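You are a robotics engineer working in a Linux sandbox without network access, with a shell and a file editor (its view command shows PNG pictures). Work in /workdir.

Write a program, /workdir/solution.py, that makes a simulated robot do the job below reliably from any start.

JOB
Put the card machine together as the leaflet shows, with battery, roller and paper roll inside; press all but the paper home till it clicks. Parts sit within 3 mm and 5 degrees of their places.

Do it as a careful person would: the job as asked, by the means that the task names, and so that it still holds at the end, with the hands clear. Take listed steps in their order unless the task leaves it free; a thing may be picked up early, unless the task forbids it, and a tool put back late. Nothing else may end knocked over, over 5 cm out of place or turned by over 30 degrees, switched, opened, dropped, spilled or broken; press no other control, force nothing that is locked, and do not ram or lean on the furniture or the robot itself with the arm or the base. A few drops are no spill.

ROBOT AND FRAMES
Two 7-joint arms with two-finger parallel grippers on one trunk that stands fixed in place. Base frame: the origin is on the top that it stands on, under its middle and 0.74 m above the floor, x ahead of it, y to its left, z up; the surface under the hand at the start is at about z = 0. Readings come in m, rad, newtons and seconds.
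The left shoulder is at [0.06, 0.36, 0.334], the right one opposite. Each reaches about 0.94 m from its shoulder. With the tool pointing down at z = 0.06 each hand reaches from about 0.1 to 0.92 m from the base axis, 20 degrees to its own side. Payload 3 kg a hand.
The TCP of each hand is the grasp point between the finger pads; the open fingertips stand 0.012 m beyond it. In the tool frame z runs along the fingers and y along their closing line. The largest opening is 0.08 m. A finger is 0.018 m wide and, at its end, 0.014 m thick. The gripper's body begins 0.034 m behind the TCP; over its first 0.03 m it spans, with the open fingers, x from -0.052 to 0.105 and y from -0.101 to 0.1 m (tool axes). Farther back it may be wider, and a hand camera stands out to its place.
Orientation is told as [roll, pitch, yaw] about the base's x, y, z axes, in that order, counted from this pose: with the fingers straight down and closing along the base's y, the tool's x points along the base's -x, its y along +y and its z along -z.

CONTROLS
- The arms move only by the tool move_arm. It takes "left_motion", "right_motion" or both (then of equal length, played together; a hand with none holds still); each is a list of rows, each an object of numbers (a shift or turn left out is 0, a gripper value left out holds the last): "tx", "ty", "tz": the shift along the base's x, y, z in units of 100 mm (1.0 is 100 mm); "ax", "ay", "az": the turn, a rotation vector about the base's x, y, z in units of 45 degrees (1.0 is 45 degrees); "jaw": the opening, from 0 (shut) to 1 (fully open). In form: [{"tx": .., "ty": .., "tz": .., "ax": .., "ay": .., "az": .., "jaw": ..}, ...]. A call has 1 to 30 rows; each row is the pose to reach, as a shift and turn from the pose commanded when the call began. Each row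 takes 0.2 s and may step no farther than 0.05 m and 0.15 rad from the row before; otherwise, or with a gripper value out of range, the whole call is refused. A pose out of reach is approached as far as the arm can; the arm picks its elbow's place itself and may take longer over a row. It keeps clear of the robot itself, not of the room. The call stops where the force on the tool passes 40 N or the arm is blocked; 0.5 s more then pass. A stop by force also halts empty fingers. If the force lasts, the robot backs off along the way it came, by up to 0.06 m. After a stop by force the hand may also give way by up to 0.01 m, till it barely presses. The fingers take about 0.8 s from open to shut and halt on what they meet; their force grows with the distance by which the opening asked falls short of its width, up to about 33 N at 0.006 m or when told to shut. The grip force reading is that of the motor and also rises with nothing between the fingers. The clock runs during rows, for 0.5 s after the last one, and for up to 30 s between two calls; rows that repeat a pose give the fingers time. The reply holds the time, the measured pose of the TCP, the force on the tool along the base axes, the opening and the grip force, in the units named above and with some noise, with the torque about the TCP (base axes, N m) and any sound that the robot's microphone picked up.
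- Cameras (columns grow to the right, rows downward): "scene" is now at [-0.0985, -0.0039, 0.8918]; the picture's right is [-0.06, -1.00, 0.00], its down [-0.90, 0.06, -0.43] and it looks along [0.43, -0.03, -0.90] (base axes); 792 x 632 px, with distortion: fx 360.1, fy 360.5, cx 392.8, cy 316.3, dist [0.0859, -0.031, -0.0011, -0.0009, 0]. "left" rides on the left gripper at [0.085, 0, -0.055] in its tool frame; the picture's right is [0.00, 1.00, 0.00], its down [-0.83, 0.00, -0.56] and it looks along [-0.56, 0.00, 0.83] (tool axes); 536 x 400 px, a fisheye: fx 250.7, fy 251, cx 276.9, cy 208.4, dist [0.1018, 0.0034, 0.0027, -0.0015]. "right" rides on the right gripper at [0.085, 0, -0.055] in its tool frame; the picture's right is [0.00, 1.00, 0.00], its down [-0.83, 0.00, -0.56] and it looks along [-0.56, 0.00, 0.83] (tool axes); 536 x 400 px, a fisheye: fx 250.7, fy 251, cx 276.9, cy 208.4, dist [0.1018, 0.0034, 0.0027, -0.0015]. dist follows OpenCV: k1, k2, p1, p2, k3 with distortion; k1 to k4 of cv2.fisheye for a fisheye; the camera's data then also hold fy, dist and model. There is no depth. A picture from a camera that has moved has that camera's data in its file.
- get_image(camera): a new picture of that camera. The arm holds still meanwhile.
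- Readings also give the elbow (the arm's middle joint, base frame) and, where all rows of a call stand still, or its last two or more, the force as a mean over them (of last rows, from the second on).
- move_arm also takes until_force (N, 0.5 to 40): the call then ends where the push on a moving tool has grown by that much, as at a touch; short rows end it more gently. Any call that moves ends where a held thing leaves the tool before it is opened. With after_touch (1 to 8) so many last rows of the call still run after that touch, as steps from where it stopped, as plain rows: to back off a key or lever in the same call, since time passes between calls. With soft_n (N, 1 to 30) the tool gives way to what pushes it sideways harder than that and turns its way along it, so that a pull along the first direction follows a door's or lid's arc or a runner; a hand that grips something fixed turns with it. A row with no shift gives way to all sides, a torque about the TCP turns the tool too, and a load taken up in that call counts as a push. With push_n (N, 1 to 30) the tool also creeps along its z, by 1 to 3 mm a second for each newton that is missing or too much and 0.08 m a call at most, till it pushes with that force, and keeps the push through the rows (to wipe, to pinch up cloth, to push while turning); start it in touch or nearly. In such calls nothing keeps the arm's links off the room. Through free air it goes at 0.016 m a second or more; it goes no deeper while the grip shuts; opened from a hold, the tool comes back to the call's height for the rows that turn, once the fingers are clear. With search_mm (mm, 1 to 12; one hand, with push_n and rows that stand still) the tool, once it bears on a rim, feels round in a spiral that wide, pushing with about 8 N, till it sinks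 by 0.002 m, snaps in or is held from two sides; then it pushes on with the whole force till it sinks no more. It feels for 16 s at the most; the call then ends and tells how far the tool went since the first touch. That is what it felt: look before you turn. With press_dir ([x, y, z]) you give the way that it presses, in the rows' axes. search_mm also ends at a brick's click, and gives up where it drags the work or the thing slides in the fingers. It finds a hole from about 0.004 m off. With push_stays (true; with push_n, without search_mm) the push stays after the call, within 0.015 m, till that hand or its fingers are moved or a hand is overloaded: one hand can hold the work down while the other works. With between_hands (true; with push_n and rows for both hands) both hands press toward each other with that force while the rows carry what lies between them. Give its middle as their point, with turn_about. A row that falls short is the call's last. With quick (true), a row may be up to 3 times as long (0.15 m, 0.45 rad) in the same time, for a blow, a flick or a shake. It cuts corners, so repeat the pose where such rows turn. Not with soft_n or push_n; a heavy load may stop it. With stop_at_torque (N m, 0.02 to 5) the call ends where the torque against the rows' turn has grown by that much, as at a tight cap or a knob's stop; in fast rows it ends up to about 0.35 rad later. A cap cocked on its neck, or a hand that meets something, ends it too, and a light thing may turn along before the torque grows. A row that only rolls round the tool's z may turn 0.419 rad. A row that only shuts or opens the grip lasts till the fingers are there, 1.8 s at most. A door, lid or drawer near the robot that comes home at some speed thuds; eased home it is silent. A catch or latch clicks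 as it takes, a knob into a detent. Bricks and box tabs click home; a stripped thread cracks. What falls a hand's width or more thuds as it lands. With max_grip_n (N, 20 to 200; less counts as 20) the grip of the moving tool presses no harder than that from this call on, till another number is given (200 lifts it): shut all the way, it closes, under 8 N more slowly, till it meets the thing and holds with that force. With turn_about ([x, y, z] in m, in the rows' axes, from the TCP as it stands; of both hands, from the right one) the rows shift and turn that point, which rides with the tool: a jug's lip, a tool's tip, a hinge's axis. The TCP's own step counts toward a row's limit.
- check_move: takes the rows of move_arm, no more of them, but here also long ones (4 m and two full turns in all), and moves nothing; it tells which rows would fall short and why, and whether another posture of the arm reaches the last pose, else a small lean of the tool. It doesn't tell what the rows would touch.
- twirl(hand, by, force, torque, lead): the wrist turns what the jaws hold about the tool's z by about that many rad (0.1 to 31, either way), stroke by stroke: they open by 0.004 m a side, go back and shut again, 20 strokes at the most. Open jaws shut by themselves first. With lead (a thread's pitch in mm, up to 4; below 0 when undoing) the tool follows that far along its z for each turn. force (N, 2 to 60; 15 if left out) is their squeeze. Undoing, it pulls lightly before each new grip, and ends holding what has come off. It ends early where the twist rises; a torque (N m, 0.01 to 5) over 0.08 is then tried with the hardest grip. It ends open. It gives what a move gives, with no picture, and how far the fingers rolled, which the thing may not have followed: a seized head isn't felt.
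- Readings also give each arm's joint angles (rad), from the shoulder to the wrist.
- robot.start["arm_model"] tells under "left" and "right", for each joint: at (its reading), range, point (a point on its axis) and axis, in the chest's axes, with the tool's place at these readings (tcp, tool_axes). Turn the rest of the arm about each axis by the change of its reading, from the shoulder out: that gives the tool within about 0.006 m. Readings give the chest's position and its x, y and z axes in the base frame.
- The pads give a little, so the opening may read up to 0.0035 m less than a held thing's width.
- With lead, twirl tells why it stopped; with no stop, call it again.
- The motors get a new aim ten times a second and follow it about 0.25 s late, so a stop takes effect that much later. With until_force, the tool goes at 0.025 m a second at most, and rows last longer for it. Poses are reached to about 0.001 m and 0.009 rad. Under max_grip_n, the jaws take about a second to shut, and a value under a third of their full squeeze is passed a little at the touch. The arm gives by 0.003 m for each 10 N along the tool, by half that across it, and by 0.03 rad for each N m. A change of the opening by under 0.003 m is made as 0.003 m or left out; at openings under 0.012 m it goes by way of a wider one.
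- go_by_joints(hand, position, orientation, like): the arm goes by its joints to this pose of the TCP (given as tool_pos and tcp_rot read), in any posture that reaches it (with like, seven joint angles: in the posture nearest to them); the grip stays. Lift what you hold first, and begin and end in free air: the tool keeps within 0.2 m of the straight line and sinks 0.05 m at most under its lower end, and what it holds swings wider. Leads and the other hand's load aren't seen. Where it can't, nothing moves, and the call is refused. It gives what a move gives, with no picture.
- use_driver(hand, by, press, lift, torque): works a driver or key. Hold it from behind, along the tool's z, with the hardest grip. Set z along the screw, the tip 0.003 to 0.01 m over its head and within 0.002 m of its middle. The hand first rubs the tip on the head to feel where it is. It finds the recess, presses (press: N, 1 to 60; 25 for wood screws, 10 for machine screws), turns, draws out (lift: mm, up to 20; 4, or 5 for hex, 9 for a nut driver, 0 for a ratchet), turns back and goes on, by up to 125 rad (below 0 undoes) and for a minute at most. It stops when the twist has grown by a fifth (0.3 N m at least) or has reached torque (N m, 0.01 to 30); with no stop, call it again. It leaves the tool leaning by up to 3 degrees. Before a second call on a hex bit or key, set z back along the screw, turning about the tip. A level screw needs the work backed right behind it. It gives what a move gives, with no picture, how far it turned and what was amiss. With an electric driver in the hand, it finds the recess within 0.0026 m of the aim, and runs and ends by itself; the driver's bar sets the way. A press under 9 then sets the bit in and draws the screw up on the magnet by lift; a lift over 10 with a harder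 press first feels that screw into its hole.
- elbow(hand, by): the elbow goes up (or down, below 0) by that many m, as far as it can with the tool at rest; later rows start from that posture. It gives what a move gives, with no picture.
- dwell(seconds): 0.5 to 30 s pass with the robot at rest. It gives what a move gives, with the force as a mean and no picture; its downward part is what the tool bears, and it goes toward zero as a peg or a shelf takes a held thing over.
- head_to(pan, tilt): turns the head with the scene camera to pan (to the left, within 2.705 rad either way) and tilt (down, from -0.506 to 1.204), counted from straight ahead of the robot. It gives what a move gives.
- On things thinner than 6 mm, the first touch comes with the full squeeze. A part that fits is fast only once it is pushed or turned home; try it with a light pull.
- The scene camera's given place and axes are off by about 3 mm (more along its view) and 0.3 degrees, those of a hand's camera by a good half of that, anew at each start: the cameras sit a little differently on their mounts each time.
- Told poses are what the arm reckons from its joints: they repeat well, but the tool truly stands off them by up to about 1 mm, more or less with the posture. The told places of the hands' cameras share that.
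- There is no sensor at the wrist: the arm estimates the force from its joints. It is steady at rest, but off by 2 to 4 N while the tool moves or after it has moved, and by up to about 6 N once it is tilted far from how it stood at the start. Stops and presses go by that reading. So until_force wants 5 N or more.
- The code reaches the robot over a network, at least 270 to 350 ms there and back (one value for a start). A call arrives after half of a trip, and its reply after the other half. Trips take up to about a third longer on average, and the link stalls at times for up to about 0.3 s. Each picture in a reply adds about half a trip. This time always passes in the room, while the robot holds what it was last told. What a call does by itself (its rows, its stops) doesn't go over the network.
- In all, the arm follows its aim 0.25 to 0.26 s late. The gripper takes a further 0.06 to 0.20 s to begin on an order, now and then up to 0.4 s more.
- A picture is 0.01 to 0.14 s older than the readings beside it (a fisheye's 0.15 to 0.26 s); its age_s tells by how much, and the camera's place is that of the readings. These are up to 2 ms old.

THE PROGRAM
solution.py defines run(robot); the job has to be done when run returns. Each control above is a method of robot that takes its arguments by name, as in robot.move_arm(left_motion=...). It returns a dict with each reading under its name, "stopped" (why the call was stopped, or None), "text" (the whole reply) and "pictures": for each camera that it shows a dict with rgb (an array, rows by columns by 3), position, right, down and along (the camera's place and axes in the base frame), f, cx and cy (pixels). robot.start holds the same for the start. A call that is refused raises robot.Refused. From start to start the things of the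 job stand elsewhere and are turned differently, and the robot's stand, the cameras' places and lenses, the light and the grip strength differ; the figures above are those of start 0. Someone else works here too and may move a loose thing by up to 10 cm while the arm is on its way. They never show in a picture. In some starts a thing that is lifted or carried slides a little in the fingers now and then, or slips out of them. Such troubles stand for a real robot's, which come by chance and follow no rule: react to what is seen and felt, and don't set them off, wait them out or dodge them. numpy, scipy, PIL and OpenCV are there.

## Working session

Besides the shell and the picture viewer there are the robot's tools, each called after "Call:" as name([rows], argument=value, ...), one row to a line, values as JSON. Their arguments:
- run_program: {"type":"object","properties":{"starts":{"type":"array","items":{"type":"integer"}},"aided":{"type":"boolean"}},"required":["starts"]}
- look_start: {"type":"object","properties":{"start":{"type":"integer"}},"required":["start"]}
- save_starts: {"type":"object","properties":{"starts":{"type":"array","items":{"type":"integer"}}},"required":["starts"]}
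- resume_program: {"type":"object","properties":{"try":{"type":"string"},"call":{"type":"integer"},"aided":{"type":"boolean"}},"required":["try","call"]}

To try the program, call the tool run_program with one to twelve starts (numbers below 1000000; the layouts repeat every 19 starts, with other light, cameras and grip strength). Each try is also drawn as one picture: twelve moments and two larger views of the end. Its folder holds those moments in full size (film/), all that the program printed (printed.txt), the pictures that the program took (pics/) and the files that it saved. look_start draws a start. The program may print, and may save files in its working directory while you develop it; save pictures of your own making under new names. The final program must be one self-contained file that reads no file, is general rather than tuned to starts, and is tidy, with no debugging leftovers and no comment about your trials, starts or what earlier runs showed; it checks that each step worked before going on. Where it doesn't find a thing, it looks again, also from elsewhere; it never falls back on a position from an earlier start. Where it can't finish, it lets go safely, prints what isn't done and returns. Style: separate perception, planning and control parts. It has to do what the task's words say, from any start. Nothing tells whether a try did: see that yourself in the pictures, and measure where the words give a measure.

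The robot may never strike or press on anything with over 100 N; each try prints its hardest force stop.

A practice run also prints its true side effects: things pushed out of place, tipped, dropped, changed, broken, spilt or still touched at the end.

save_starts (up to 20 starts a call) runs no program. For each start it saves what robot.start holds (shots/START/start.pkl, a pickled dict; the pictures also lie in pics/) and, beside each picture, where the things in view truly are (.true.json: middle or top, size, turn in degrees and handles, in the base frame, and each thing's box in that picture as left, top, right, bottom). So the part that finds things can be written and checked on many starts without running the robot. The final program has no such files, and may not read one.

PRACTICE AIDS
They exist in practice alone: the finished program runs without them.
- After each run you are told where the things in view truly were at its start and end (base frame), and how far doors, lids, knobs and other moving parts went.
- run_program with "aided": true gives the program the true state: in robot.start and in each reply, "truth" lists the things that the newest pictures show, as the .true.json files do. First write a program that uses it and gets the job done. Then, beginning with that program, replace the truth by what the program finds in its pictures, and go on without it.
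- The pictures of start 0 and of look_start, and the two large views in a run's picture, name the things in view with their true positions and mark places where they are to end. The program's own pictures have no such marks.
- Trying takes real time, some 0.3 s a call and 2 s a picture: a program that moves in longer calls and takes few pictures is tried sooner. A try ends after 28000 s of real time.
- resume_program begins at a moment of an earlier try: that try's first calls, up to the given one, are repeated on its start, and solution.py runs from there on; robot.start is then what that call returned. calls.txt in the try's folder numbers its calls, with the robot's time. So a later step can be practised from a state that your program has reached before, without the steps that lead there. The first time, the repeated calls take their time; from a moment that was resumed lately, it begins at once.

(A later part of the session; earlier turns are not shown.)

View /workdir/v/a.png

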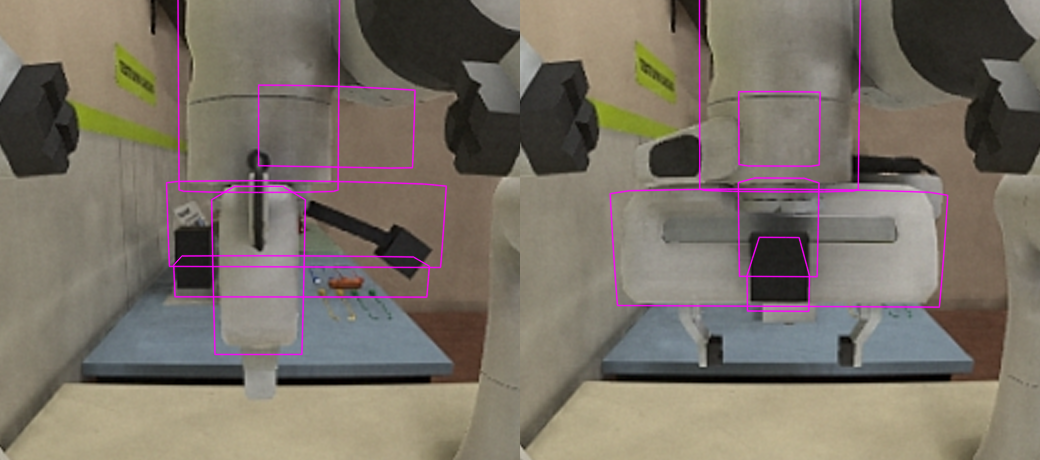

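```bash
cd /workdir && wc -l src/*.py && cat src/a_shapes.py
```

```text
  271 src/a_shapes.py
  368 src/b_view.py
  233 src/c_find.py
  279 src/d_plan.py
  461 src/e_job.py
   66 src/z_dev.py
 1678 total
"""Assemble the card machine as its leaflet shows.

The file has five parts: the shapes of the things, perception (fitting those
shapes to pictures), planning (grasps and paths), control (driving one arm)
and the job itself.  Lengths are in metres, except in the tables of shapes,
which are in millimetres.  A pose is a 4 x 4 matrix.
"""
import itertools
from contextlib import suppress
from dataclasses import dataclass, field, replace
from functools import cached_property

import cv2
import numpy as np
from scipy.spatial import ConvexHull
from scipy.spatial.transform import Rotation

MM = 0.001
X, Y, Z = np.eye(3)


# ============================================================================
# Shapes
# ============================================================================

def make_pose(position=(0, 0, 0), turn=(0, 0, 0)):
    """Pose from a position and a rotation vector or matrix."""
    pose = np.eye(4)
    turn = np.array(turn, float)
    pose[:3, :3] = turn if turn.ndim == 2 else Rotation.from_rotvec(turn).as_matrix()
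    pose[:3, 3] = position
    return pose


def inverse(pose):
    return make_pose(-pose[:3, :3].T @ pose[:3, 3], pose[:3, :3].T)


def transform(pose, points):
    return np.asarray(points) @ pose[:3, :3].T + pose[:3, 3]


def shifted(pose, shift):
    return make_pose(pose[:3, 3] + shift, pose[:3, :3])


def distance(pose, other):
    return np.linalg.norm(pose[:3, 3] - other[:3, 3])


def unit(vectors):
    return vectors / np.maximum(np.linalg.norm(vectors, axis=-1, keepdims=True), 1e-12)


def wrap(angle):
    return (angle + np.pi) % (2 * np.pi) - np.pi


TABLE, WHITE, BLACK, GREY, BLUE, YELLOW, RED, GREEN, LIME, STEEL = range(10)
PALE = 10       # an upright white face, which may take on the colour of the table


class Solid:
    """A convex piece of one colour, given by its corners in millimetres."""

    def __init__(self, corners, colour, traced=True):
        self.corners = np.array(corners, float) * MM
        self.colour = colour
        self.traced = traced          # whether its outline is used for fitting

    @cached_property
    def planes(self):
        return np.unique(ConvexHull(self.corners).equations.round(7), axis=0)

    def gap(self, points):
        """Lower bound of the distance of each point; below zero inside."""
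        return (points @ self.planes[:, :3].T + self.planes[:, 3]).max(axis=-1)

    def hit(self, origin, rays):
        """Distance along each unit ray to the solid, infinite for a miss."""
        depth = np.full(len(rays), np.inf)
        sight = unit(self.corners - origin)
        axis = unit(sight.mean(axis=0))
        cone = (sight @ axis).min()
        near = np.flatnonzero(rays @ axis >= (cone if cone > 0 else -1))
        slope = rays[near] @ self.planes[:, :3].T + 1e-12
        reach = -(self.planes[:, :3] @ origin + self.planes[:, 3]) / slope
        enter = np.where(slope < 0, reach, 0).max(axis=1)
        leave = np.where(slope > 0, reach, np.inf).min(axis=1)
        depth[near] = np.where(enter < leave, enter, np.inf)
        return depth


def box(xs, ys, zs, colour, traced=True):
    return Solid(list(itertools.product(xs, ys, zs)), colour, traced)


def shell(size, radius, colour):
    """A centred box whose upper and upright edges are rounded."""
    a, b, c = np.array(size) / 2 - radius
    quarter = np.linspace(0, np.pi / 2, 4)
    levels = [(radius, -c - radius)] + [(radius * np.cos(e), c + radius * np.sin(e)) for e in quarter]
    return Solid([(i * (a + r * np.cos(t)), j * (b + r * np.sin(t)), z)
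                  for r, z in levels for t in quarter for i in (-1, 1) for j in (-1, 1)], colour)


def rod(radius, ys, colour):
    """A cylinder along y."""
    around = np.linspace(0, 2 * np.pi, 32, endpoint=False)
    return Solid([(radius * np.cos(t), y, radius * np.sin(t)) for t in around for y in ys], colour)


def post(x, y, radius, zs, colour):
    """A rough upright cylinder."""
    around = np.linspace(0, 2 * np.pi, 12, endpoint=False)
    return Solid([(x + radius * np.cos(t), y + radius * np.sin(t), z) for t in around for z in zs],
                 colour, traced=False)


def prism(profile, ys, colour, traced=True):
    """A profile in x and z, drawn out along y."""
    return Solid([(x, y, z) for x, z in profile for y in ys], colour, traced)


@dataclass(frozen=True, eq=False)
class Part:
    """A loose part.  Its frame is at its middle and parallel to the machine's when seated."""
    name: str
    shape: list
    handles: list           # pieces to grip, each with the axes across which it can be; the whole part first
    seat: np.ndarray        # its middle in the machine's frame
    pinch: np.ndarray       # where the TCP belongs, in the part's frame
    entry: float            # height over the seat from which it can touch the machine
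    round: bool = False     # a cylinder along y
    clicks: bool = True
    floor: float = 0.017    # how high over the table the fingertips meet the machine
    let_go: float = 0.0     # height over the seat at which the fingers must leave it

    @cached_property
    def corners(self):
        return self.handles[0][0].corners

    @cached_property
    def size(self):
        return np.ptp(self.corners, axis=0)


def mm(*values):
    return np.array(values, float) * MM


def keys():
    front_row = {-1: GREEN, 0: YELLOW, 1: RED}
    return [box(-25.8 + 11.83 * row + np.array([-4.7, 4.7]), 17 * column + np.array([-7.1, 7.1]),
                (10, 11.3), front_row[column] if row == 0 else BLACK)
            for row in range(5) for column in (-1, 0, 1)]


def block(name, body, markings, **facts):
    return Part(name, [body] + markings, [(body, "xyz")], **facts)


def roll(name, radius, length, shape, **facts):
    ends = (-length / 2, length / 2)
    waist = box((-radius, radius), ends, (-3, 0), WHITE)
    return Part(name, shape, [(rod(radius, ends, WHITE), "y"), (waist, "x")], round=True, floor=0.025, **facts)


def hood(name, **facts):
    """Two side walls and the upper half of a back wall."""
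    side = [(-30, -22), (30, -22), (30, 22), (8, 22), (-30, 2.2)]
    spans = [(-33.5, -31.1), (31.1, 33.5)]
    walls = [prism(side, ys, BLACK) for ys in spans] + [box((27.2, 30), (-31.1, 31.1), (-0.5, 22), BLACK)]
    handles = [(prism(side, (-33.5, 33.5), BLACK), "y"), *zip(walls, "yyx")]
    for ys in spans:
        handles += [(box((-30, 30), ys, (-22, 2.2), BLACK), "x"), (box((8, 30), ys, (-22, 22), BLACK), "z")]
    return Part(name, walls, handles, **facts)


BATTERY = block("battery", shell((50, 36, 12), 1.0, YELLOW), [box((18.1, 25.2), (-14, 14), (5.9, 6.15), RED)],
                seat=mm(-56, 0, 26), pinch=mm(0, 0, 11), entry=0.003, floor=0.0233)
KEYPAD = block("keypad", shell((72.1, 60, 20.3), 3.2, BLUE), keys(),
               seat=mm(-56, 0, 26.7), pinch=mm(0, 0, 8), entry=0.016)
SCREEN = block("screen", shell((52, 60, 20.2), 3.1, BLUE),
               [box((-12.9, 21.9), (-24.9, 24.9), (10, 10.2), BLACK), box((-21.1, -16.7), (-12, 12), (10, 10.25), LIME)],
               seat=mm(7, 0, 26.6), pinch=mm(0, 0, 6), entry=0.020)
ROLLER = roll("roller", 4.5, 58, [rod(4.5, (-23, 23), BLACK), rod(4.5, (-29, -23), WHITE), rod(4.5, (23, 29), WHITE)],
              seat=mm(45, 0, 24.5), pinch=mm(0, 0, 10), entry=0.007, let_go=0.005)
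PAPER = roll("paper roll", 15, 57, [rod(15, (-28.5, 28.5), WHITE), rod(6, (-28.7, 28.7), BLACK)],
             seat=mm(72, 0, 35), pinch=mm(0, 0, 5), entry=0.009, clicks=False)
COVER = block("printer cover", shell((58, 71, 40), 3.5, WHITE),
              [box((-20.4, -17.2), (-29, 29), (19.9, 20.2), BLACK),
               box((-17.2, -14.2), (-29, 29), (20, 21.2), WHITE, traced=False)],
              seat=mm(63, 0, 36.5), pinch=mm(0, 0, 10), entry=0.034)
SHIELD = hood("privacy shield", seat=mm(-52, 0, 38), pinch=mm(6, 0, 8), entry=0.021)
PARTS = [BATTERY, KEYPAD, SCREEN, ROLLER, PAPER, COVER, SHIELD]      # in the leaflet's order

# The body in its nest: origin on the table under its middle, x toward the printer.
MACHINE = [
    box((-100, 100), (-60, 60), (1, 5.1), GREY),
    box((-97.5, 97.5), (-40.5, 40.5), (5, 12), GREY, traced=False),
    box((-93, 93), (-36, 36), (12, 16), BLACK, traced=False),
    box((-89, -23), (-27, 27), (16, 20), BLACK, traced=False),
    box((37, 89), (-32.5, 32.5), (16, 26), BLACK, traced=False),
    box((-16, 30), (-27, 27), (16, 20), GREEN, traced=False),
    box((-5.1, 9.2), (6, 20.2), (20, 20.6), BLACK),
    box((-8, 1.1), (-11.1, -2), (20, 20.6), BLACK),
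    box((19.15, 24.15), (-16.15, 16.15), (20, 21), WHITE),
] + [box((-37.3, -32), (y - 2.1, y + 2.1), (20, 20.2), YELLOW) for y in (-7.05, 0, 7.05)]

# The fixed rest beside the nest, with room for the saddles on it.
REST = [box((-50, 50), (-45, 45), (0, 3), GREY), box((-46, -26), (-27, 27), (3, 14), GREY, traced=False),
        box((11, 42), (-26, 26), (3, 7), GREY, traced=False)]

# The leaflet leans back: origin under the middle of its lower edge, x away from the reader.
LEAFLET = [prism([(0, 0), (145, 265), (149, 263), (4, 0)], (-210, 210), WHITE)]
LEAFLET_ROOM = [prism([(-3, 0), (140, 268), (155, 268), (196, 0)], (-212, 212), WHITE)]

# The part of the table where things can lie, as spans of x and y in the base frame.
BENCH = mm((-40, 700), (-535, 535))

# The camera mast and the feet of the arms, in the base frame.
MAST = [post(0, 0, 51, (0, 46), BLACK), post(0, 0, 41, (46, 85), BLACK),
        box((-60, 76), (-25, 25), (85, 112), BLACK, traced=False),
        prism([(-60, 110), (25, 110), (-15, 400), (-70, 400)], (-15, 15), BLACK, traced=False)]
FEET = [solid for y in (-360, 360) for solid in (
    post(60, y, 78, (0, 340), WHITE), box((-95, 70), (y - 100, y + 100), (0, 60), WHITE, traced=False))]

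# The room round each arm's foot and shoulder that the robot keeps its hands out of.
ARM_ROOM = [post(60, y, radius, zs, WHITE) for y in (-360, 360) for radius, zs in ((103, (0, 260)), (155, (260, 420)))]

# For each joint of an arm, half the length of its housing and the housing's radius.
KNUCKLES = mm((0, 70), (75, 70), (0, 75), (70, 70), (0, 125), (75, 70), (40, 80))

# One finger with its pad's face at y = 0, and the gripper's body, in the tool frame.
FINGER = [box((-9, 9), (0, 9.5), (-7, 10), BLACK), box((-9, 9), (9.5, 14.5), (-7, 10), STEEL),
          Solid([(x, y, z) for x in (-10, 10)
                 for y, z in ((8, -7), (14.5, -7), (27, -22), (27, -36), (11, -36))], STEEL, traced=False)]
PALM = [box((-24, 24), (-102, 102), (-100, -36), STEEL, traced=False)]


def gripper(tool, gap):
    """The gripper as a list of (shape, pose)."""
    return [(FINGER, tool @ make_pose(gap / 2 * Y)), (FINGER, tool @ make_pose(-gap / 2 * Y, np.pi * Z)),
            (PALM, tool)]


def limbs(model, angles, chest):
    """The links of an arm at these joint angles, as a shape in the base frame."""
    ball = unit(np.array(list(itertools.product((-1, 0, 1), repeat=3)), float))
    pose, knuckles = make_pose(chest), []
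    for at, angle, point, axis, (length, radius) in zip(
            model["at"], angles, np.array(model["point"]), np.array(model["axis"]), KNUCKLES):
        knuckles.append(np.vstack([transform(pose, point + end * axis) + radius * ball for end in (-length, length)]))
        pose = pose @ make_pose(point, (angle - at) * axis) @ make_pose(-point)
    tool = pose @ make_pose(model["tcp"], np.transpose(model["tool_axes"]))
    knuckles.append(transform(tool, box((-52, 110), (-102, 102), (-100, 12), WHITE).corners))
    return [Solid(np.vstack(ends) / MM, WHITE, traced=False) for ends in zip(knuckles, knuckles[1:])]


def tool_pose(stance):
    """Pose of the tool from a stance: x, y, z, roll, pitch, yaw."""
    return make_pose(stance[:3], Rotation.from_euler("xyz", stance[3:]).as_matrix() * [-1, 1, -1])


def stance_of(tool, near_yaw):
    """The stance of a tool pose, its yaw counted on from near_yaw."""
    roll, pitch, yaw = Rotation.from_matrix(tool[:3, :3] * [-1, 1, -1]).as_euler("xyz")
    return np.array([*tool[:3, 3], roll, pitch, near_yaw + wrap(yaw - near_yaw)])
```

```bash
cd /workdir && cat src/d_plan.py
```

```text
# ============================================================================
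# Planning
# ============================================================================

FULLY_OPEN = 0.08
ROOMY = 0.012           # clearance beyond which more is worth nothing
HOVER = 0.075           # how far from a grasp the hand stops to look
PITCHES = (0, -0.13, 0.13, -0.26, 0.26, -0.39, 0.39, -0.58, 0.58, -0.78, 0.78)      # of the tool, to the part
SLIDES = (0, -0.15, 0.15, -0.3, 0.3, -0.45, 0.45, -0.6, 0.6)                        # off its middle, in lengths
QUARTER_TURNS = Rotation.create_group("O").as_matrix().round()


def surface(xs, ys, zs, spacing):
    """Points on the faces of a box that is given in millimetres."""
    axes = [np.linspace(low, high, int(np.ceil((high - low) / spacing)) + 1) for low, high in (xs, ys, zs)]
    points = np.stack(np.meshgrid(*axes), axis=-1).reshape(-1, 3)
    return points[((points == points.min(axis=0)) | (points == points.max(axis=0))).any(axis=1)] * MM


FINGER_POINTS = np.vstack([surface((-9, 9), (0, 14.5), (-7, 12.2), 5), surface((-10, 10), (8, 21), (-21, -11), 7),
                           surface((-10, 10), (10, 27), (-34, -20), 7)])
HAND_POINTS = np.vstack([
    surface((-20, 20), (-102, 102), (-104, -34), 12), surface((-30, 30), (-60, 60), (-104, -34), 12),     # palm
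    surface((-52, 107), (-17, 17), (-60, -40), 12), surface((-54, 113), (-21, 21), (-110, -60), 12),      # camera
    surface((0, 90), (-25, 25), (-165, -120), 15),                                                        # wrist
    *(post(0, 0, 50, (z, z - 15), WHITE).corners for z in range(-105, -260, -30))])
PAD_POINTS = np.array([(x, 0, z) for x in np.arange(-8.5, 9) for z in np.arange(-6.5, 12)]) * MM    # one to the mm2


def outside(part):
    return surface(*np.outer(part.size / MM, [-0.5, 0.5]), 8)


def hand_points(opening):
    finger = FINGER_POINTS + opening / 2 * Y
    return np.vstack([finger, finger * [1, -1, 1], HAND_POINTS])


class Obstacles:
    """Everything but the table that the hand has to stay clear of."""

    def __init__(self, scene):
        self.things = []
        for shape, pose in scene + [([solid], np.eye(4)) for solid in MAST + ARM_ROOM]:
            corners = transform(pose, np.vstack([solid.corners for solid in shape]))
            self.things.append((shape, inverse(pose), corners.min(axis=0) - ROOMY, corners.max(axis=0) + ROOMY))

    def clearance(self, points, stances):
        """The least distance of some points of the tool at any of these stances."""
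        return self.distance(np.vstack([transform(tool_pose(stance), points) for stance in stances]))

    def distance(self, points):
        """The least distance of some points from the obstacles, at most ROOMY."""
        lowest, highest, least = points.min(axis=0), points.max(axis=0), ROOMY
        for shape, into, low, high in self.things:
            if (highest > low).all() and (lowest < high).all():
                near = transform(into, points[((points > low) & (points < high)).all(axis=1)])
                least = min(solid.gap(near).min(initial=least) for solid in shape)
        return least


def raised(stance, by):
    return stance + [0, 0, by, 0, 0, 0]


def backed_off(stance, by):
    return stance - [*(by * tool_pose(stance)[:3, 2]), 0, 0, 0]


class Reach:
    """Where one arm can hold its tool, roughly, and the ways between such stances."""

    def __init__(self, model):
        self.shoulder = np.array(model["point"][0][:2])
        self.outward = np.sign(self.shoulder[1])
        self.wrist_sense = np.sign(model["axis"][6][2])
        self.wrist_range = np.sort(self.wrist_sense * np.array(model["range"][6]))
        self.aloft = np.array([*self.shoulder + (0.36, 0.1 * self.outward), 0.42, 0, 0, 0])
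        self.parked = np.array([*self.shoulder + (0.24, 0.31 * self.outward), 0.36, 0, 0, 0.9 * self.outward])

    def polar(self, point):
        x, y = point[:2] - self.shoulder
        return np.array([np.hypot(x, y), np.arctan2(y, x)])

    def strain(self, stance):
        """0 for an easy stance, 1 at the edge of what the arm can do."""
        radius, azimuth = self.polar(backed_off(stance, 0.21))
        twist, (low, high) = stance[5] - azimuth, self.wrist_range
        return max(0, (0.34 - radius) / 0.09, (radius - 0.72) / 0.15,
                   (low + 0.4 - twist) / 0.3, (twist - high + 0.4) / 0.3)

    def windings(self, stance):
        """The same tool pose with each yaw that the wrist allows."""
        options = (stance + [0, 0, 0, 0, 0, turn] for turn in (0, -2 * np.pi, 2 * np.pi))
        return [option for option in options if self.strain(option) < 1]

    def between(self, start, goal, shift, turn):
        """Steps up to the goal: straight over a short way, else swinging round the shoulder."""
        shares = np.linspace(0, 1, 201)[:, None]
        path = start + shares * (goal - start)
        if np.linalg.norm((goal - start)[:2]) > 0.1:
            radius, azimuth = (self.polar(start) + shares * (self.polar(goal) - self.polar(start))).T
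            path[:, :2] = self.shoulder + (radius * [np.cos(azimuth), np.sin(azimuth)]).T
        speed = np.linalg.norm(np.diff(path[:, :3], axis=0), axis=1).max() * 200
        count = int(max(speed / shift, np.abs(goal - start)[3:].sum() / turn)) + 1
        return list(np.transpose([np.interp(np.arange(1, count + 1) / count, shares[:, 0], row) for row in path.T]))

    def along(self, start, route, shift, turn):
        legs = [(a, b) for a, b in zip([start] + route, route) if (a != b).any()]
        return [step for a, b in legs for step in self.between(a, b, shift, turn)] or [start]

    def routes(self, start, goal):
        """Ways to the goal, the plainest and lowest first."""
        low = min(start[2], goal[2])
        for height in (low, low + 0.025, low + 0.05, low + 0.08, max(low, 0.22), 0.36):
            up, over = (backed_off(stance, max(height - stance[2], 0)) for stance in (start, goal))
            hub = [0.3, 0.04 * self.outward, height, 0, 0]
            yield [up, over, goal]
            yield [up, np.array(hub + [(start[5] + goal[5]) / 2]), over, goal]
            yield [up, np.array(hub + [start[5]]), np.array(hub + [goal[5]]), over, goal]

    def clear_routes(self, start, goal, obstacles, points):
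        """The ways that keep these points of the tool clear."""
        needed = min(0.8 * ROOMY, obstacles.clearance(points, [start, goal]) - 0.001)
        for route in self.routes(start, goal):
            steps = self.along(start, route, 0.015, 0.12)
            if (max(map(self.strain, steps)) < max(1.1, self.strain(start) + 0.1)
                    and all(obstacles.clearance(points, [step]) >= needed for step in steps)):
                yield route


@dataclass
class Hold:
    """How a part sits in a hand."""
    part: Part
    pose: np.ndarray        # in the tool frame
    width: float

    def points(self):
        return np.vstack([hand_points(self.width), transform(self.pose, outside(self.part))])

    def level_pitch(self):
        """The pitch of the tool that brings a face of the part down, the bottom if it can."""
        across = self.pose[:3, np.abs(self.pose[1, :3]).argmin()]
        if self.part.round:
            if abs(self.pose[1, 1]) > 0.7:
                return 0.0
            across = self.pose[:3, 1]
        pitches = wrap(np.arange(4) * np.pi / 2 - np.arctan2(across[0], across[2]))
        return max(pitches[np.abs(pitches) < 0.85], key=self.uprightness)

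    def uprightness(self, pitch):
        """1 if the part lies as in the machine at this pitch of the tool, 0 on its side, -1 on its back."""
        up = (tool_pose([0, 0, 0, 0, pitch, 0]) @ self.pose)[2, :3]
        return 1 - abs(up[1]) if self.part.round else up[2]

    def ready(self):
        """Whether the part can go into the machine as it is held."""
        part, pitch = self.part, self.level_pitch()
        tool = tool_pose([0, 0, 0, 0, pitch, 0])
        middle = transform(tool, self.pose[:3, 3])
        fingertips = part.seat[2] + part.let_go + transform(tool, FINGER_POINTS)[:, 2].min() - middle[2]
        by_its_sides = abs(self.pose[1, 1]) > 0.95 and np.isclose(self.width, part.size[1])
        return (by_its_sides and abs(pitch) < 0.3 and self.uprightness(pitch) > 0.9
                and abs(middle[0]) < max(0.005, part.size[0] / 4) and fingertips > part.floor)

    def stance_for(self, target, near_yaw):
        """The stance that brings a part held by its sides to a level target pose."""
        if self.part.round:
            yaw = heading(target) + np.pi * np.round((near_yaw - heading(target)) / np.pi)
            angles = [0, 0, yaw + np.arctan(self.pose[0, 1] / -self.pose[1, 1])]
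        else:
            angles = [0, *stance_of(target @ inverse(self.pose), near_yaw)[4:]]
        return np.array([*target[:3, 3] - transform(tool_pose([0, 0, 0, *angles]), self.pose[:3, 3]), *angles])


@dataclass
class Grasp:
    stance: np.ndarray
    opening: float
    hold: Hold
    cost: float

    @property
    def hover(self):
        return backed_off(self.stance, HOVER)

    def cost_for(self, reach, start, seat, tried):
        """The cost for an arm that comes from a stance, goes on to a seat and has tried other stances before."""
        way = self.hover - start
        effort = 2 * reach.strain(self.stance) + 2 * np.linalg.norm(way[:3]) + 0.2 * abs(way[5])
        cramp = 15 * max(0, 0.44 - reach.polar(seat)[0])        # a folded arm feels forces badly
        sameness = sum(2 * np.exp(-np.sum(((self.stance - other) / np.repeat([0.02, 0.4], 3)) ** 2)) for other in tried)
        return self.cost + effort + cramp + sameness


def pinches(part, pose):
    """Ways to close the fingers on a part: stance, width, and how far each is from the ideal."""
    if part.round and abs(pose[2, 1]) < 0.7:
        sideways = unit(np.cross(pose[:3, 1], Z))
        pose = make_pose(pose[:3, 3], np.transpose([sideways, pose[:3, 1], np.cross(sideways, pose[:3, 1])]))
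    for (handle, axes), turn in itertools.product(part.handles, QUARTER_TURNS):
        frame = pose @ make_pose(turn=turn)
        if frame[2, 2] < 0.6 or "xyz"[np.abs(turn[:, 1]).argmax()] not in axes:
            continue
        high, (length, width, _) = (handle.corners @ turn).max(axis=0), np.ptp(handle.corners @ turn, axis=0)
        as_seated = handle.corners is part.corners and turn[2, 2] == 1
        ideal = part.pinch @ turn if as_seated else high - (length / 2, width / 2, 0.004)
        for pitch, slide in itertools.product(PITCHES, SLIDES if length > 0.02 else [0]):
            tool = frame @ tool_pose([*ideal + slide * length * X, 0, pitch, 0])
            least = max(0.0013 - transform(tool, hand_points(width + 0.01))[:, 2].min(), 0)
            for rise in least + mm(0, 4.5, 9):
                bite = (handle.gap(transform(inverse(pose) @ shifted(tool, rise * Z), PAD_POINTS)) < 0).sum()
                lean = np.arccos(min(-tool[2, 2], 1))
                if bite > 20 and lean < 0.9:
                    yield raised(stance_of(tool, 0), rise), width, 4 * lean + 3 * abs(slide) + 200 * rise + 80 / bite


def grasps(part, pose, obstacles):
    """The grasps that have room, the best first.  The part itself is among the obstacles."""
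    found = []
    for stance, width, cost in sorted(pinches(part, pose), key=lambda pinch: pinch[2]):
        for play in (0.009, 0.005, 0.003):
            opening = min(width + 2 * play, FULLY_OPEN)
            way_in = [backed_off(stance, by) for by in (0, 0.02, 0.045, HOVER)]
            room = obstacles.clearance(hand_points(opening), way_in)
            if room > play - 0.002 or room < -0.007:
                break
        if room > 0.0007:
            hold = Hold(part, inverse(tool_pose(stance)) @ pose, width)
            cost += 0.004 / room + 4 * (not hold.ready()) + 20 * (1 - hold.uprightness(hold.level_pitch()))
            found.append(Grasp(stance, opening, hold, cost))
    return sorted(found, key=lambda grasp: grasp.cost)


def set_downs(hold, reach, start, obstacles):
    """Stances that lay the held part where a hand can take it from any side; the nearest and roomiest first."""
    pitch, half = hold.level_pitch(), np.hypot(*hold.part.size[:2]) / 2 / MM
    around = np.vstack([post(0, 0, radius, (-low, -low - 10), WHITE).corners
                        for low, widest in ((0, half + 22), (20, half + 32), (55, 120), (90, 120), (270, 80))
                        for radius in np.arange(widest, 0, -12)])
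    spots = np.array(list(itertools.product(np.arange(0.2, 0.51, 0.02), np.arange(-0.4, 0.41, 0.02))))
    rooms = np.array([obstacles.clearance(around, [[*spot, 0.002, 0, 0, yaw] for yaw in (0, 0.17, 0.35)])
                      for spot in spots])
    for spot in spots[np.argsort(np.linalg.norm(spots - start[:2], axis=1) - 30 * rooms)]:
        for yaw in start[5] + np.array([0, -0.6, 0.6, -1.2, 1.2, -2, 2]):
            held = tool_pose([0, 0, 0, 0, pitch, yaw]) @ hold.pose
            stance = np.array([*spot - held[:2, 3], -transform(held, hold.part.corners)[:, 2].min(), 0, pitch, yaw])
            lowest = transform(tool_pose(stance), hand_points(hold.width))[:, 2].min()
            stance = raised(stance, max(0.001 - lowest, 0))
            way_out = [stance, raised(stance, 0.03), backed_off(stance, HOVER)]
            if reach.strain(stance) < 0.7 and obstacles.clearance(hold.points(), way_out) >= ROOMY:
                yield stance
                break


def touches(part, pose, obstacles):
    """Whether a part that seems to lie at this pose is in touch with anything but the table."""
    return obstacles.distance(transform(pose, outside(part))) < 0.001


def side_steps(stance, obstacles):
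    """Clear stances a little aside, for a second look."""
    for step in mm((-60, 0, 0), (0, 55, 0), (0, -55, 0), (50, 0, -20)):
        aside = np.array([*transform(tool_pose(stance), step), *stance[3:]])
        aside[2] = max(aside[2], stance[2])
        if obstacles.clearance(hand_points(FULLY_OPEN), [aside]) >= ROOMY:
            yield aside


def vantages(place, reach, start, obstacles):
    """Stances from which a hand's camera sees a place well, the handiest first."""
    stances = [np.array([place[0] - back * np.cos(yaw), place[1] - back * np.sin(yaw), 0.15, 0, 0, yaw])
               for yaw in np.radians(np.arange(-270, 271, 30)) for back in (-0.02, 0.04)]
    stances.sort(key=lambda stance: 4 * reach.strain(stance) + abs(stance[5] - start[5]))
    return (stance for stance in stances
            if reach.strain(stance) < 0.9 and obstacles.clearance(HAND_POINTS, [stance]) >= ROOMY)
```

```bash
cd /workdir && cat src/e_job.py
```

```text
# ============================================================================
# Control
# ============================================================================

TRAVEL, CARRY, CREEP = 0.04, 0.028, 0.004        # length of a row
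TURN = 0.13                                      # turn of a row
TOUCHES = (9, 13, 20)                            # newtons that count as a touch, tried in turn
PRESSES = (14, 22, 30)                           # newtons to press a part home, tried in turn


class Setback(Exception):
    """A step did not work out: the hands have to come clear and look again."""


class Arm:
    """One arm with its gripper and camera."""

    def __init__(self, robot, side, on_slip):
        self.robot, self.side, self.on_slip = robot, side, on_slip
        self.model = robot.start["arm_model"][side]
        self.reach = Reach(self.model)
        self.correction = np.eye(4)         # of its camera's told pose
        self.hold = None
        self.clicked = False
        self.tried = []                     # stances in which it has gone for the present part
        self.note(robot.start)

    def note(self, reply):
        position, angles, self.joints, self.gap = (
            reply[f"{self.side}_{name}"] for name in ("tool_pos", "tcp_rot", "joint angles", "finger_gap"))
        wound = self.reach.polar(position)[1] + self.reach.wrist_sense * self.joints[6]
        self.stance = stance_of(tool_pose([*position, *angles]), wound)
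        self.clicked |= any(sound in str(reply.get("heard")) for sound in ("snap", "click"))

    @property
    def tool(self):
        return tool_pose(self.stance)

    def is_at(self, stance, shift=0.003, turn=0.03):
        error = np.abs(self.stance - stance)
        return np.linalg.norm(error[:3]) < shift and error[3:].max() < turn

    def points(self):
        return self.hold.points() if self.hold else hand_points(FULLY_OPEN)

    def limbs(self):
        return limbs(self.model, self.joints, self.robot.start["chest position"]), np.eye(4)

    def view(self):
        picture = self.robot.get_image(camera=self.side)["pictures"][self.side]
        return View(picture, self.correction, gripper(self.tool, self.gap))

    def motion(self, origin, steps, opening=None):
        """The rows that lead from a stance through others."""
        rows, turn = [], np.zeros(3)
        for step in steps:
            short = Rotation.from_matrix(tool_pose(step)[:3, :3] @ tool_pose(origin)[:3, :3].T).as_rotvec()
            long = short - 2 * np.pi * unit(short)
            turn = short if np.linalg.norm(short - turn) <= np.linalg.norm(long - turn) else long
            values = [*(step - origin)[:3] / 0.1, *turn / (np.pi / 4)]
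            values += [] if opening is None else [min(opening / FULLY_OPEN, 1)]
            rows.append(dict(zip(("tx", "ty", "tz", "ax", "ay", "az", "jaw"), map(float, values))))
        return {f"{self.side}_motion": rows}

    def can_follow(self, route):
        steps = self.reach.along(self.stance, route, 0.15, 0.8)
        try:
            return "fall short" not in self.robot.check_move(**self.motion(self.stance, steps))["text"]
        except self.robot.Refused:
            return False

    def send(self, origin, steps, opening=None, **options):
        """One call of the robot.  Gives whether it was stopped."""
        try:
            reply = self.robot.move_arm(**self.motion(origin, steps, opening), **options)
        except self.robot.Refused as refusal:
            raise Setback(f"a move was refused ({refusal})") from refusal
        self.note(reply)
        if self.hold and (self.gap < self.hold.width - 0.005 or "left the" in str(reply["stopped"])):
            self.on_slip(self.hold.part, self.tool @ self.hold.pose)
            self.hold = None
            raise Setback("it slipped out of the fingers")
        return bool(reply["stopped"])

    def follow(self, route, pace, opening=None, **options):
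        """Go through some stances and settle.  Gives whether something stopped the hand."""
        origin, steps = self.stance, self.reach.along(self.stance, route, pace, TURN)
        while steps:
            batch, steps = steps[:22], steps[22:]
            if self.send(origin, batch if steps else batch + 2 * batch[-1:], opening, **options):
                return True
            origin = batch[-1]
        return False

    def move(self, *route, opening=None):
        """Go through free air."""
        for stances in (route, route[-1:]):
            if self.follow([*stances], CARRY if self.hold else TRAVEL, opening):
                raise Setback("the arm was stopped on its way")
            if self.is_at(route[-1]):
                return
            if not self.is_at(route[-1], 0.03, 0.3):
                break
        raise Setback("the arm fell short")

    def feel(self, *route):
        """Creep on till a touch.  The force reading is rough, so a touch on the way counts only if it recurs."""
        for force in TOUCHES:
            before = self.stance
            if not self.follow([*route], CREEP, until_force=force) or self.is_at(route[-1]):
                return
            if force > TOUCHES[0] and self.is_at(before, 0.002):
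                return
            route = route[-1:]

    def press_home(self):
        """Press harder and harder till a click."""
        for force in PRESSES:
            if not self.clicked:
                self.send(self.stance, 6 * [self.stance], push_n=force)

    def straighten(self):
        """Bring the joints back to a plain posture, if the elbow has wandered off."""
        if abs(self.joints[2]) > 1.0:
            with suppress(Setback, self.robot.Refused):
                self.move(self.reach.aloft)
                position, angles = self.reach.aloft.reshape(2, 3).tolist()
                self.note(self.robot.go_by_joints(hand=self.side, position=position, orientation=angles,
                                                  like=self.model["at"]))

    def set_opening(self, opening):
        self.hold = None
        self.send(self.stance, [self.stance], opening)


# ============================================================================
# The job
# ============================================================================

TRIES = 10              # for each part


class Job:
    def __init__(self, robot):
        self.robot = robot
        self.world = World()
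        self.arms = [Arm(robot, side, self.world.drop) for side in ("left", "right")]
        self.head_error = np.eye(4)         # takes what the scene camera shows to where it is
        self.last_choice = None             # of arm and stance to grip the present part

    # Looking ------------------------------------------------------------

    def survey(self, picture=None):
        """Look over the bench with the scene camera."""
        picture = picture or self.robot.get_image(camera="scene")["pictures"]["scene"]
        camera = told_pose(picture)
        view = View(picture, inverse(camera) @ self.head_error @ camera, [arm.limbs() for arm in self.arms])
        find_leaflet(view, self.world)
        if self.world.machine is None:
            find_fixtures(view, self.world)
        find_parts(view, self.world)

    def find_machine(self):
        pan, tilt = self.robot.start["head pan, tilt"]
        self.survey(self.robot.start["pictures"]["scene"])
        self.come_clear()
        for turn in (0, 0.4, -0.4):
            if self.world.machine is None:
                self.robot.head_to(pan=pan + turn, tilt=tilt)
                self.survey()
        return self.world.machine is not None

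    def calibrate(self, arm):
        """Look at the machine from two sides, to place it and the hand's camera exactly."""
        world, cameras, sightings = self.world, [], []
        for yaw in (0, -np.pi * arm.reach.outward):
            self.travel(arm, [np.array([*world.machine[:2, 3], 0.115, 0, 0, yaw])])
            view = arm.view()
            match = best_of(fit([view], MACHINE, shifted(world.machine, x * X), [], FIRST_SIGHT, (14, 8, 4, 2, 2))
                            for x in (0, -0.01, 0.01))
            if match.merit < BORNE_OUT:
                raise Setback("the machine was not recognised from close by")
            cameras.append(view.pose)
            sightings.append(fit([view], MACHINE, match.pose, [], FIRST_SIGHT, (2, 2)).pose)
        machine, arm.correction = calibrate(cameras, sightings)
        error = make_pose(machine[:3, 3] - world.machine[:3, 3])
        self.head_error = error @ self.head_error
        world.shift(error)
        world.machine = machine

    def overlook(self, place):
        """Bring a hand to where its camera sees a place.  Gives its arm."""
        arm = min(self.arms, key=lambda arm: abs(arm.reach.polar(place)[0] - 0.5))
        self.come_clear(but=arm)
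        self.travel(arm, vantages(place, arm.reach, arm.stance, Obstacles(self.world.scene())))
        return arm

    def search(self, part):
        """Look for a part with the hands' cameras: by the mast, by the machine, then all over the bench."""
        places = [(0.12, 0), self.world.machine[:2, 3]]
        for place in [*places, *itertools.product((0.3, 0.46, 0.15), (-0.18, 0.18, 0, -0.4, 0.4))]:
            with suppress(Setback):
                if part in find_parts(self.overlook(place).view(), self.world, [part]):
                    return
        raise Setback("it is nowhere to be seen")

    def inspect(self, arm, part):
        """Measure a loose part from above; from two places, if it may not be lying flat on the table."""
        world, view = self.world, arm.view()
        found = part in find_parts(view, world, [part])
        pose, scene = world.loose[part], world.scene(part)
        merit = fit([view], part.shape, pose, scene, ON_TABLE, (2,)).merit if found else 0
        if merit > PLAIN and part not in world.fallen and not touches(part, pose, Obstacles(scene)):
            return
        self.travel(arm, side_steps(arm.stance, Obstacles(world.scene())))
        match = fit_tumbled([view, arm.view()], part, world)
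        if match.merit > BORNE_OUT:
            world.loose[part] = match.pose
            if match.pose[2, 2] < 0.9:
                world.fallen.add(part)
        elif merit < BORNE_OUT:
            del world.loose[part]
            raise Setback("it is not where it was")

    def look_at_hold(self, arm):
        """Measure how the part sits in the fingers.  Gives the view and how well it showed that."""
        view = arm.view()
        match = fit_held(view, arm.hold.part, arm.tool @ arm.hold.pose, self.world.seated_parts())
        if match.merit > BORNE_OUT:
            arm.hold.pose = inverse(arm.tool) @ match.pose
        return view, match.merit

    def seat_in(self, view, part, pose):
        """The part's seat as this view shows it, with the part itself at a pose."""
        world = self.world
        others = [(other.shape, place) for other, place in world.loose.items() if other is not part]
        match = fit([view], world.assembly, world.machine, [(part.shape, pose)] + others, IN_NEST)
        return (match.pose if match.merit > BORNE_OUT else world.machine) @ make_pose(part.seat)

    def look_at_seat(self, arm, part):
        """The seat and the pose of a part that was let go in it, or None if it is not there."""
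        view = arm.view()
        seat = self.seat_in(view, part, self.world.seat_pose(part))
        match = fit_seated(view, part, seat, self.world)
        return (seat, match.pose) if match.merit > BORNE_OUT / 2 else None

    # Moving -------------------------------------------------------------

    def way_to(self, arm, goal, then=()):
        """A clear route to a stance that the arm can follow, and go on from; or None."""
        obstacles = Obstacles(self.world.scene(arm.hold and arm.hold.part))
        routes = itertools.islice(arm.reach.clear_routes(arm.stance, goal, obstacles, arm.points()), 3)
        return next((route for route in routes if arm.can_follow([*route, *then])), None)

    def travel(self, arm, goals):
        """Go to the first of these stances that can be reached."""
        for goal in itertools.islice(goals, 8):
            route = self.way_to(arm, goal)
            if route:
                return arm.move(*route, opening=None if arm.hold else FULLY_OPEN)
        raise Setback("there is no clear way")

    def park(self, arm):
        """Lay down whatever a hand holds and take it out of the way."""
        for attempt in range(4):
            if arm.is_at(arm.reach.parked, 0.02, 0.1):
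                return
            way_out = backed_off(arm.stance, np.clip(0.09 - arm.stance[2], 0.01, HOVER))
            if attempt:
                way_out[:2] += 0.03 * unit(self.world.machine[:2, 3] - arm.stance[:2])
            with suppress(Setback):
                arm.move(way_out)
            with suppress(Setback):
                if arm.hold:
                    self.set_down(arm, anywhere=attempt > 1)
                self.travel(arm, [arm.reach.parked])

    def come_clear(self, but=None):
        for arm in self.arms:
            if arm is not but:
                self.park(arm)

    # Handling -----------------------------------------------------------

    def choose_grasp(self, part):
        """The best arm and grasp for a part, and the route to where it looks before gripping; or None."""
        options = [(arm, replace(grasp, stance=stance))
                   for grasp in grasps(part, self.world.loose[part], Obstacles(self.world.scene()))
                   for arm in self.arms for stance in arm.reach.windings(grasp.stance)]
        seat, refused = self.world.seat_pose(part)[:3, 3], {arm: [] for arm in self.arms}
        for _ in range(min(len(options), 25)):
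            costs = [grasp.cost_for(arm.reach, arm.stance, seat, arm.tried + refused[arm]) for arm, grasp in options]
            arm, grasp = options.pop(np.argmin(costs))
            self.come_clear(but=arm)
            route = self.way_to(arm, grasp.hover, [grasp.stance, grasp.hover])
            if route:
                self.last_choice = arm, grasp.stance
                return arm, grasp, route
            refused[arm].append(grasp.stance)
        return None

    def approach(self, part):
        """Measure a part and bring a hand over it.  Gives the arm and its grasp; no grasp if it lies in its seat."""
        if part not in self.world.loose:
            self.search(part)
        looked = None
        for _ in range(5):
            arm, grasp, route = self.choose_grasp(part) or (None, None, None)
            if grasp is None and looked:
                raise Setback("no hand can get at it")
            if grasp is None:
                arm = self.overlook(self.world.loose[part][:2, 3])
            elif arm is looked and arm.is_at(grasp.hover, 0.09, 0.6):
                arm.move(*route, opening=grasp.opening)
                return arm, grasp
            else:
                arm.move(*route, opening=FULLY_OPEN)
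            self.inspect(arm, part)
            if self.world.nearly_home(part):
                return arm, None
            looked = arm
        raise Setback("it does not stay in one place")

    def pick_up(self, arm, grasp):
        arm.feel(grasp.stance)
        if not arm.is_at(grasp.stance):
            raise Setback("the fingers met something on their way down")
        arm.set_opening(0)
        if not -0.004 < arm.gap - grasp.hold.width < 0.002:
            arm.set_opening(grasp.opening)
            raise Setback("the fingers did not close on it squarely")
        arm.hold = grasp.hold
        arm.move(backed_off(arm.stance, 0.045))
        if self.look_at_hold(arm)[1] < BORNE_OUT:
            raise Setback("it does not sit in the fingers as it should")

    def let_go(self, arm, rise):
        arm.set_opening(arm.gap + 0.008)
        arm.move(backed_off(arm.stance, rise))

    def set_down(self, arm, anywhere=False):
        """Lay the held part on a free spot, or at a pinch right below the hand."""
        hold, above = arm.hold, 0.03
        if anywhere:
            arm.feel(raised(arm.stance, 0.014 - arm.stance[2]))
        else:
            spots = set_downs(hold, arm.reach, arm.stance, Obstacles(self.world.scene(hold.part)))
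            self.travel(arm, (raised(stance, above) for stance in spots))
            arm.feel(raised(arm.stance, -above))
        self.world.loose[hold.part] = arm.tool @ hold.pose
        self.let_go(arm, HOVER)

    def line_up(self, arm, aside):
        """Bring the held part to just above its seat.  Gives the seat as last seen."""
        hold, part = arm.hold, arm.hold.part
        for look in range(5):
            view, _ = self.look_at_hold(arm)
            if not hold.ready():
                raise Setback("it has slid too far in the fingers")
            seat = shifted(self.seat_in(view, part, arm.tool @ hold.pose), aside)
            goal = hold.stance_for(shifted(seat, (part.entry + 0.003) * Z), arm.stance[5])
            error = np.abs(goal - arm.stance)
            if look and np.hypot(*error[:2]) < 0.0003 + 0.0002 * look and error[4] < 0.03 and error[5] < 0.012:
                return seat
            arm.feel(raised(goal, 0.006), goal)     # always arriving from above keeps the joints' friction alike
        raise Setback("it could not be lined up with its seat")

    def insert(self, arm):
        """Carry the held part to the machine, lower it into its seat and let it go."""
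        hold, part = arm.hold, arm.hold.part
        over = self.world.seat_pose(part, max(part.entry + 0.014, 0.028))
        goals = [stance for yaw in (0, np.pi) for stance in arm.reach.windings(hold.stance_for(over, yaw))]
        self.travel(arm, sorted(goals, key=lambda goal: abs(goal[5] - arm.stance[5])))
        self.world.loose[part] = self.world.seat_pose(part)
        for aside in mm((0, 0, 0), (-1, 0, 0), (1, 0, 0)):
            seat = self.line_up(arm, aside)
            bottom = hold.stance_for(shifted(seat, part.let_go * Z), arm.stance[5])
            arm.feel(bottom)
            if arm.stance[2] - bottom[2] < 0.003:
                if part.let_go or not part.clicks:
                    return self.let_go(arm, 0.06)
                arm.press_home()
            if arm.clicked:
                return self.let_go(arm, 0.06)
            arm.move(raised(arm.stance, part.entry + 0.01))
        raise Setback("it would not go home")

    def finish(self, arm, part):
        """See that a part lies in its seat, and press it home with the fingertips if it has not clicked."""
        seen = self.look_at_seat(arm, part)
        if seen and part.clicks and not arm.clicked and is_near(part, *seen, 0.005, 0.12):
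            top = np.array([*seen[1][:2, 3], seen[0][2, 3] + part.size[2] / 2 + 0.012, *arm.stance[3:]])
            arm.set_opening(0)
            arm.feel(raised(top, 0.025), top)
            arm.press_home()
            arm.move(raised(arm.stance, 0.06))
            arm.set_opening(FULLY_OPEN)
            seen = self.look_at_seat(arm, part)
        if part.clicks and not arm.clicked:
            raise Setback("it has not clicked")
        if not arm.clicked and not (seen and is_near(part, *seen, 0.003, np.radians(5))):
            raise Setback("it does not lie in its place")
        self.world.seat(part)

    def try_to_install(self, part):
        """Put a part into its place, or at least lay it down so that the next try can."""
        self.survey()
        arm, grasp = self.approach(part)
        arm.clicked = False
        if grasp is None:
            over = [np.array([*self.world.seat_pose(part, HOVER)[:3, 3], 0, 0, yaw]) for yaw in (0, np.pi)]
            self.travel(arm, [winding for stance in over for winding in arm.reach.windings(stance)])
        else:
            self.pick_up(arm, grasp)
            if not arm.hold.ready():
                return self.set_down(arm)
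            self.insert(arm)
        self.finish(arm, part)

    def install(self, part):
        """Get one part into its place.  Gives whether that worked."""
        for arm in self.arms:
            arm.tried = []
        for _ in range(TRIES):
            self.last_choice = None
            try:
                self.try_to_install(part)
            except Setback as setback:
                print(f"The {part.name}: {setback}.")
                self.come_clear()
                for arm in self.arms:
                    arm.straighten()
            self.come_clear()
            if part in self.world.seated:
                return True
            if self.last_choice:
                arm, stance = self.last_choice
                arm.tried.append(stance)
        return False

    def assemble(self):
        if not self.find_machine():
            print("The machine's body is nowhere to be seen.")
            return
        for arm in self.arms:
            try:
                self.calibrate(arm)
            except Setback as setback:
                print(f"The {arm.side} camera stays as it is told: {setback}.")
            self.come_clear()
        for part in PARTS:
            if not self.install(part):
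                return
            print(f"The {part.name} is in.")


def run(robot):
    job = Job(robot)
    job.assemble()
    missing = [part.name for part in PARTS if part not in job.world.seated]
    print(f"Not done: {', '.join(missing)}." if missing else "The card machine is together.")
```

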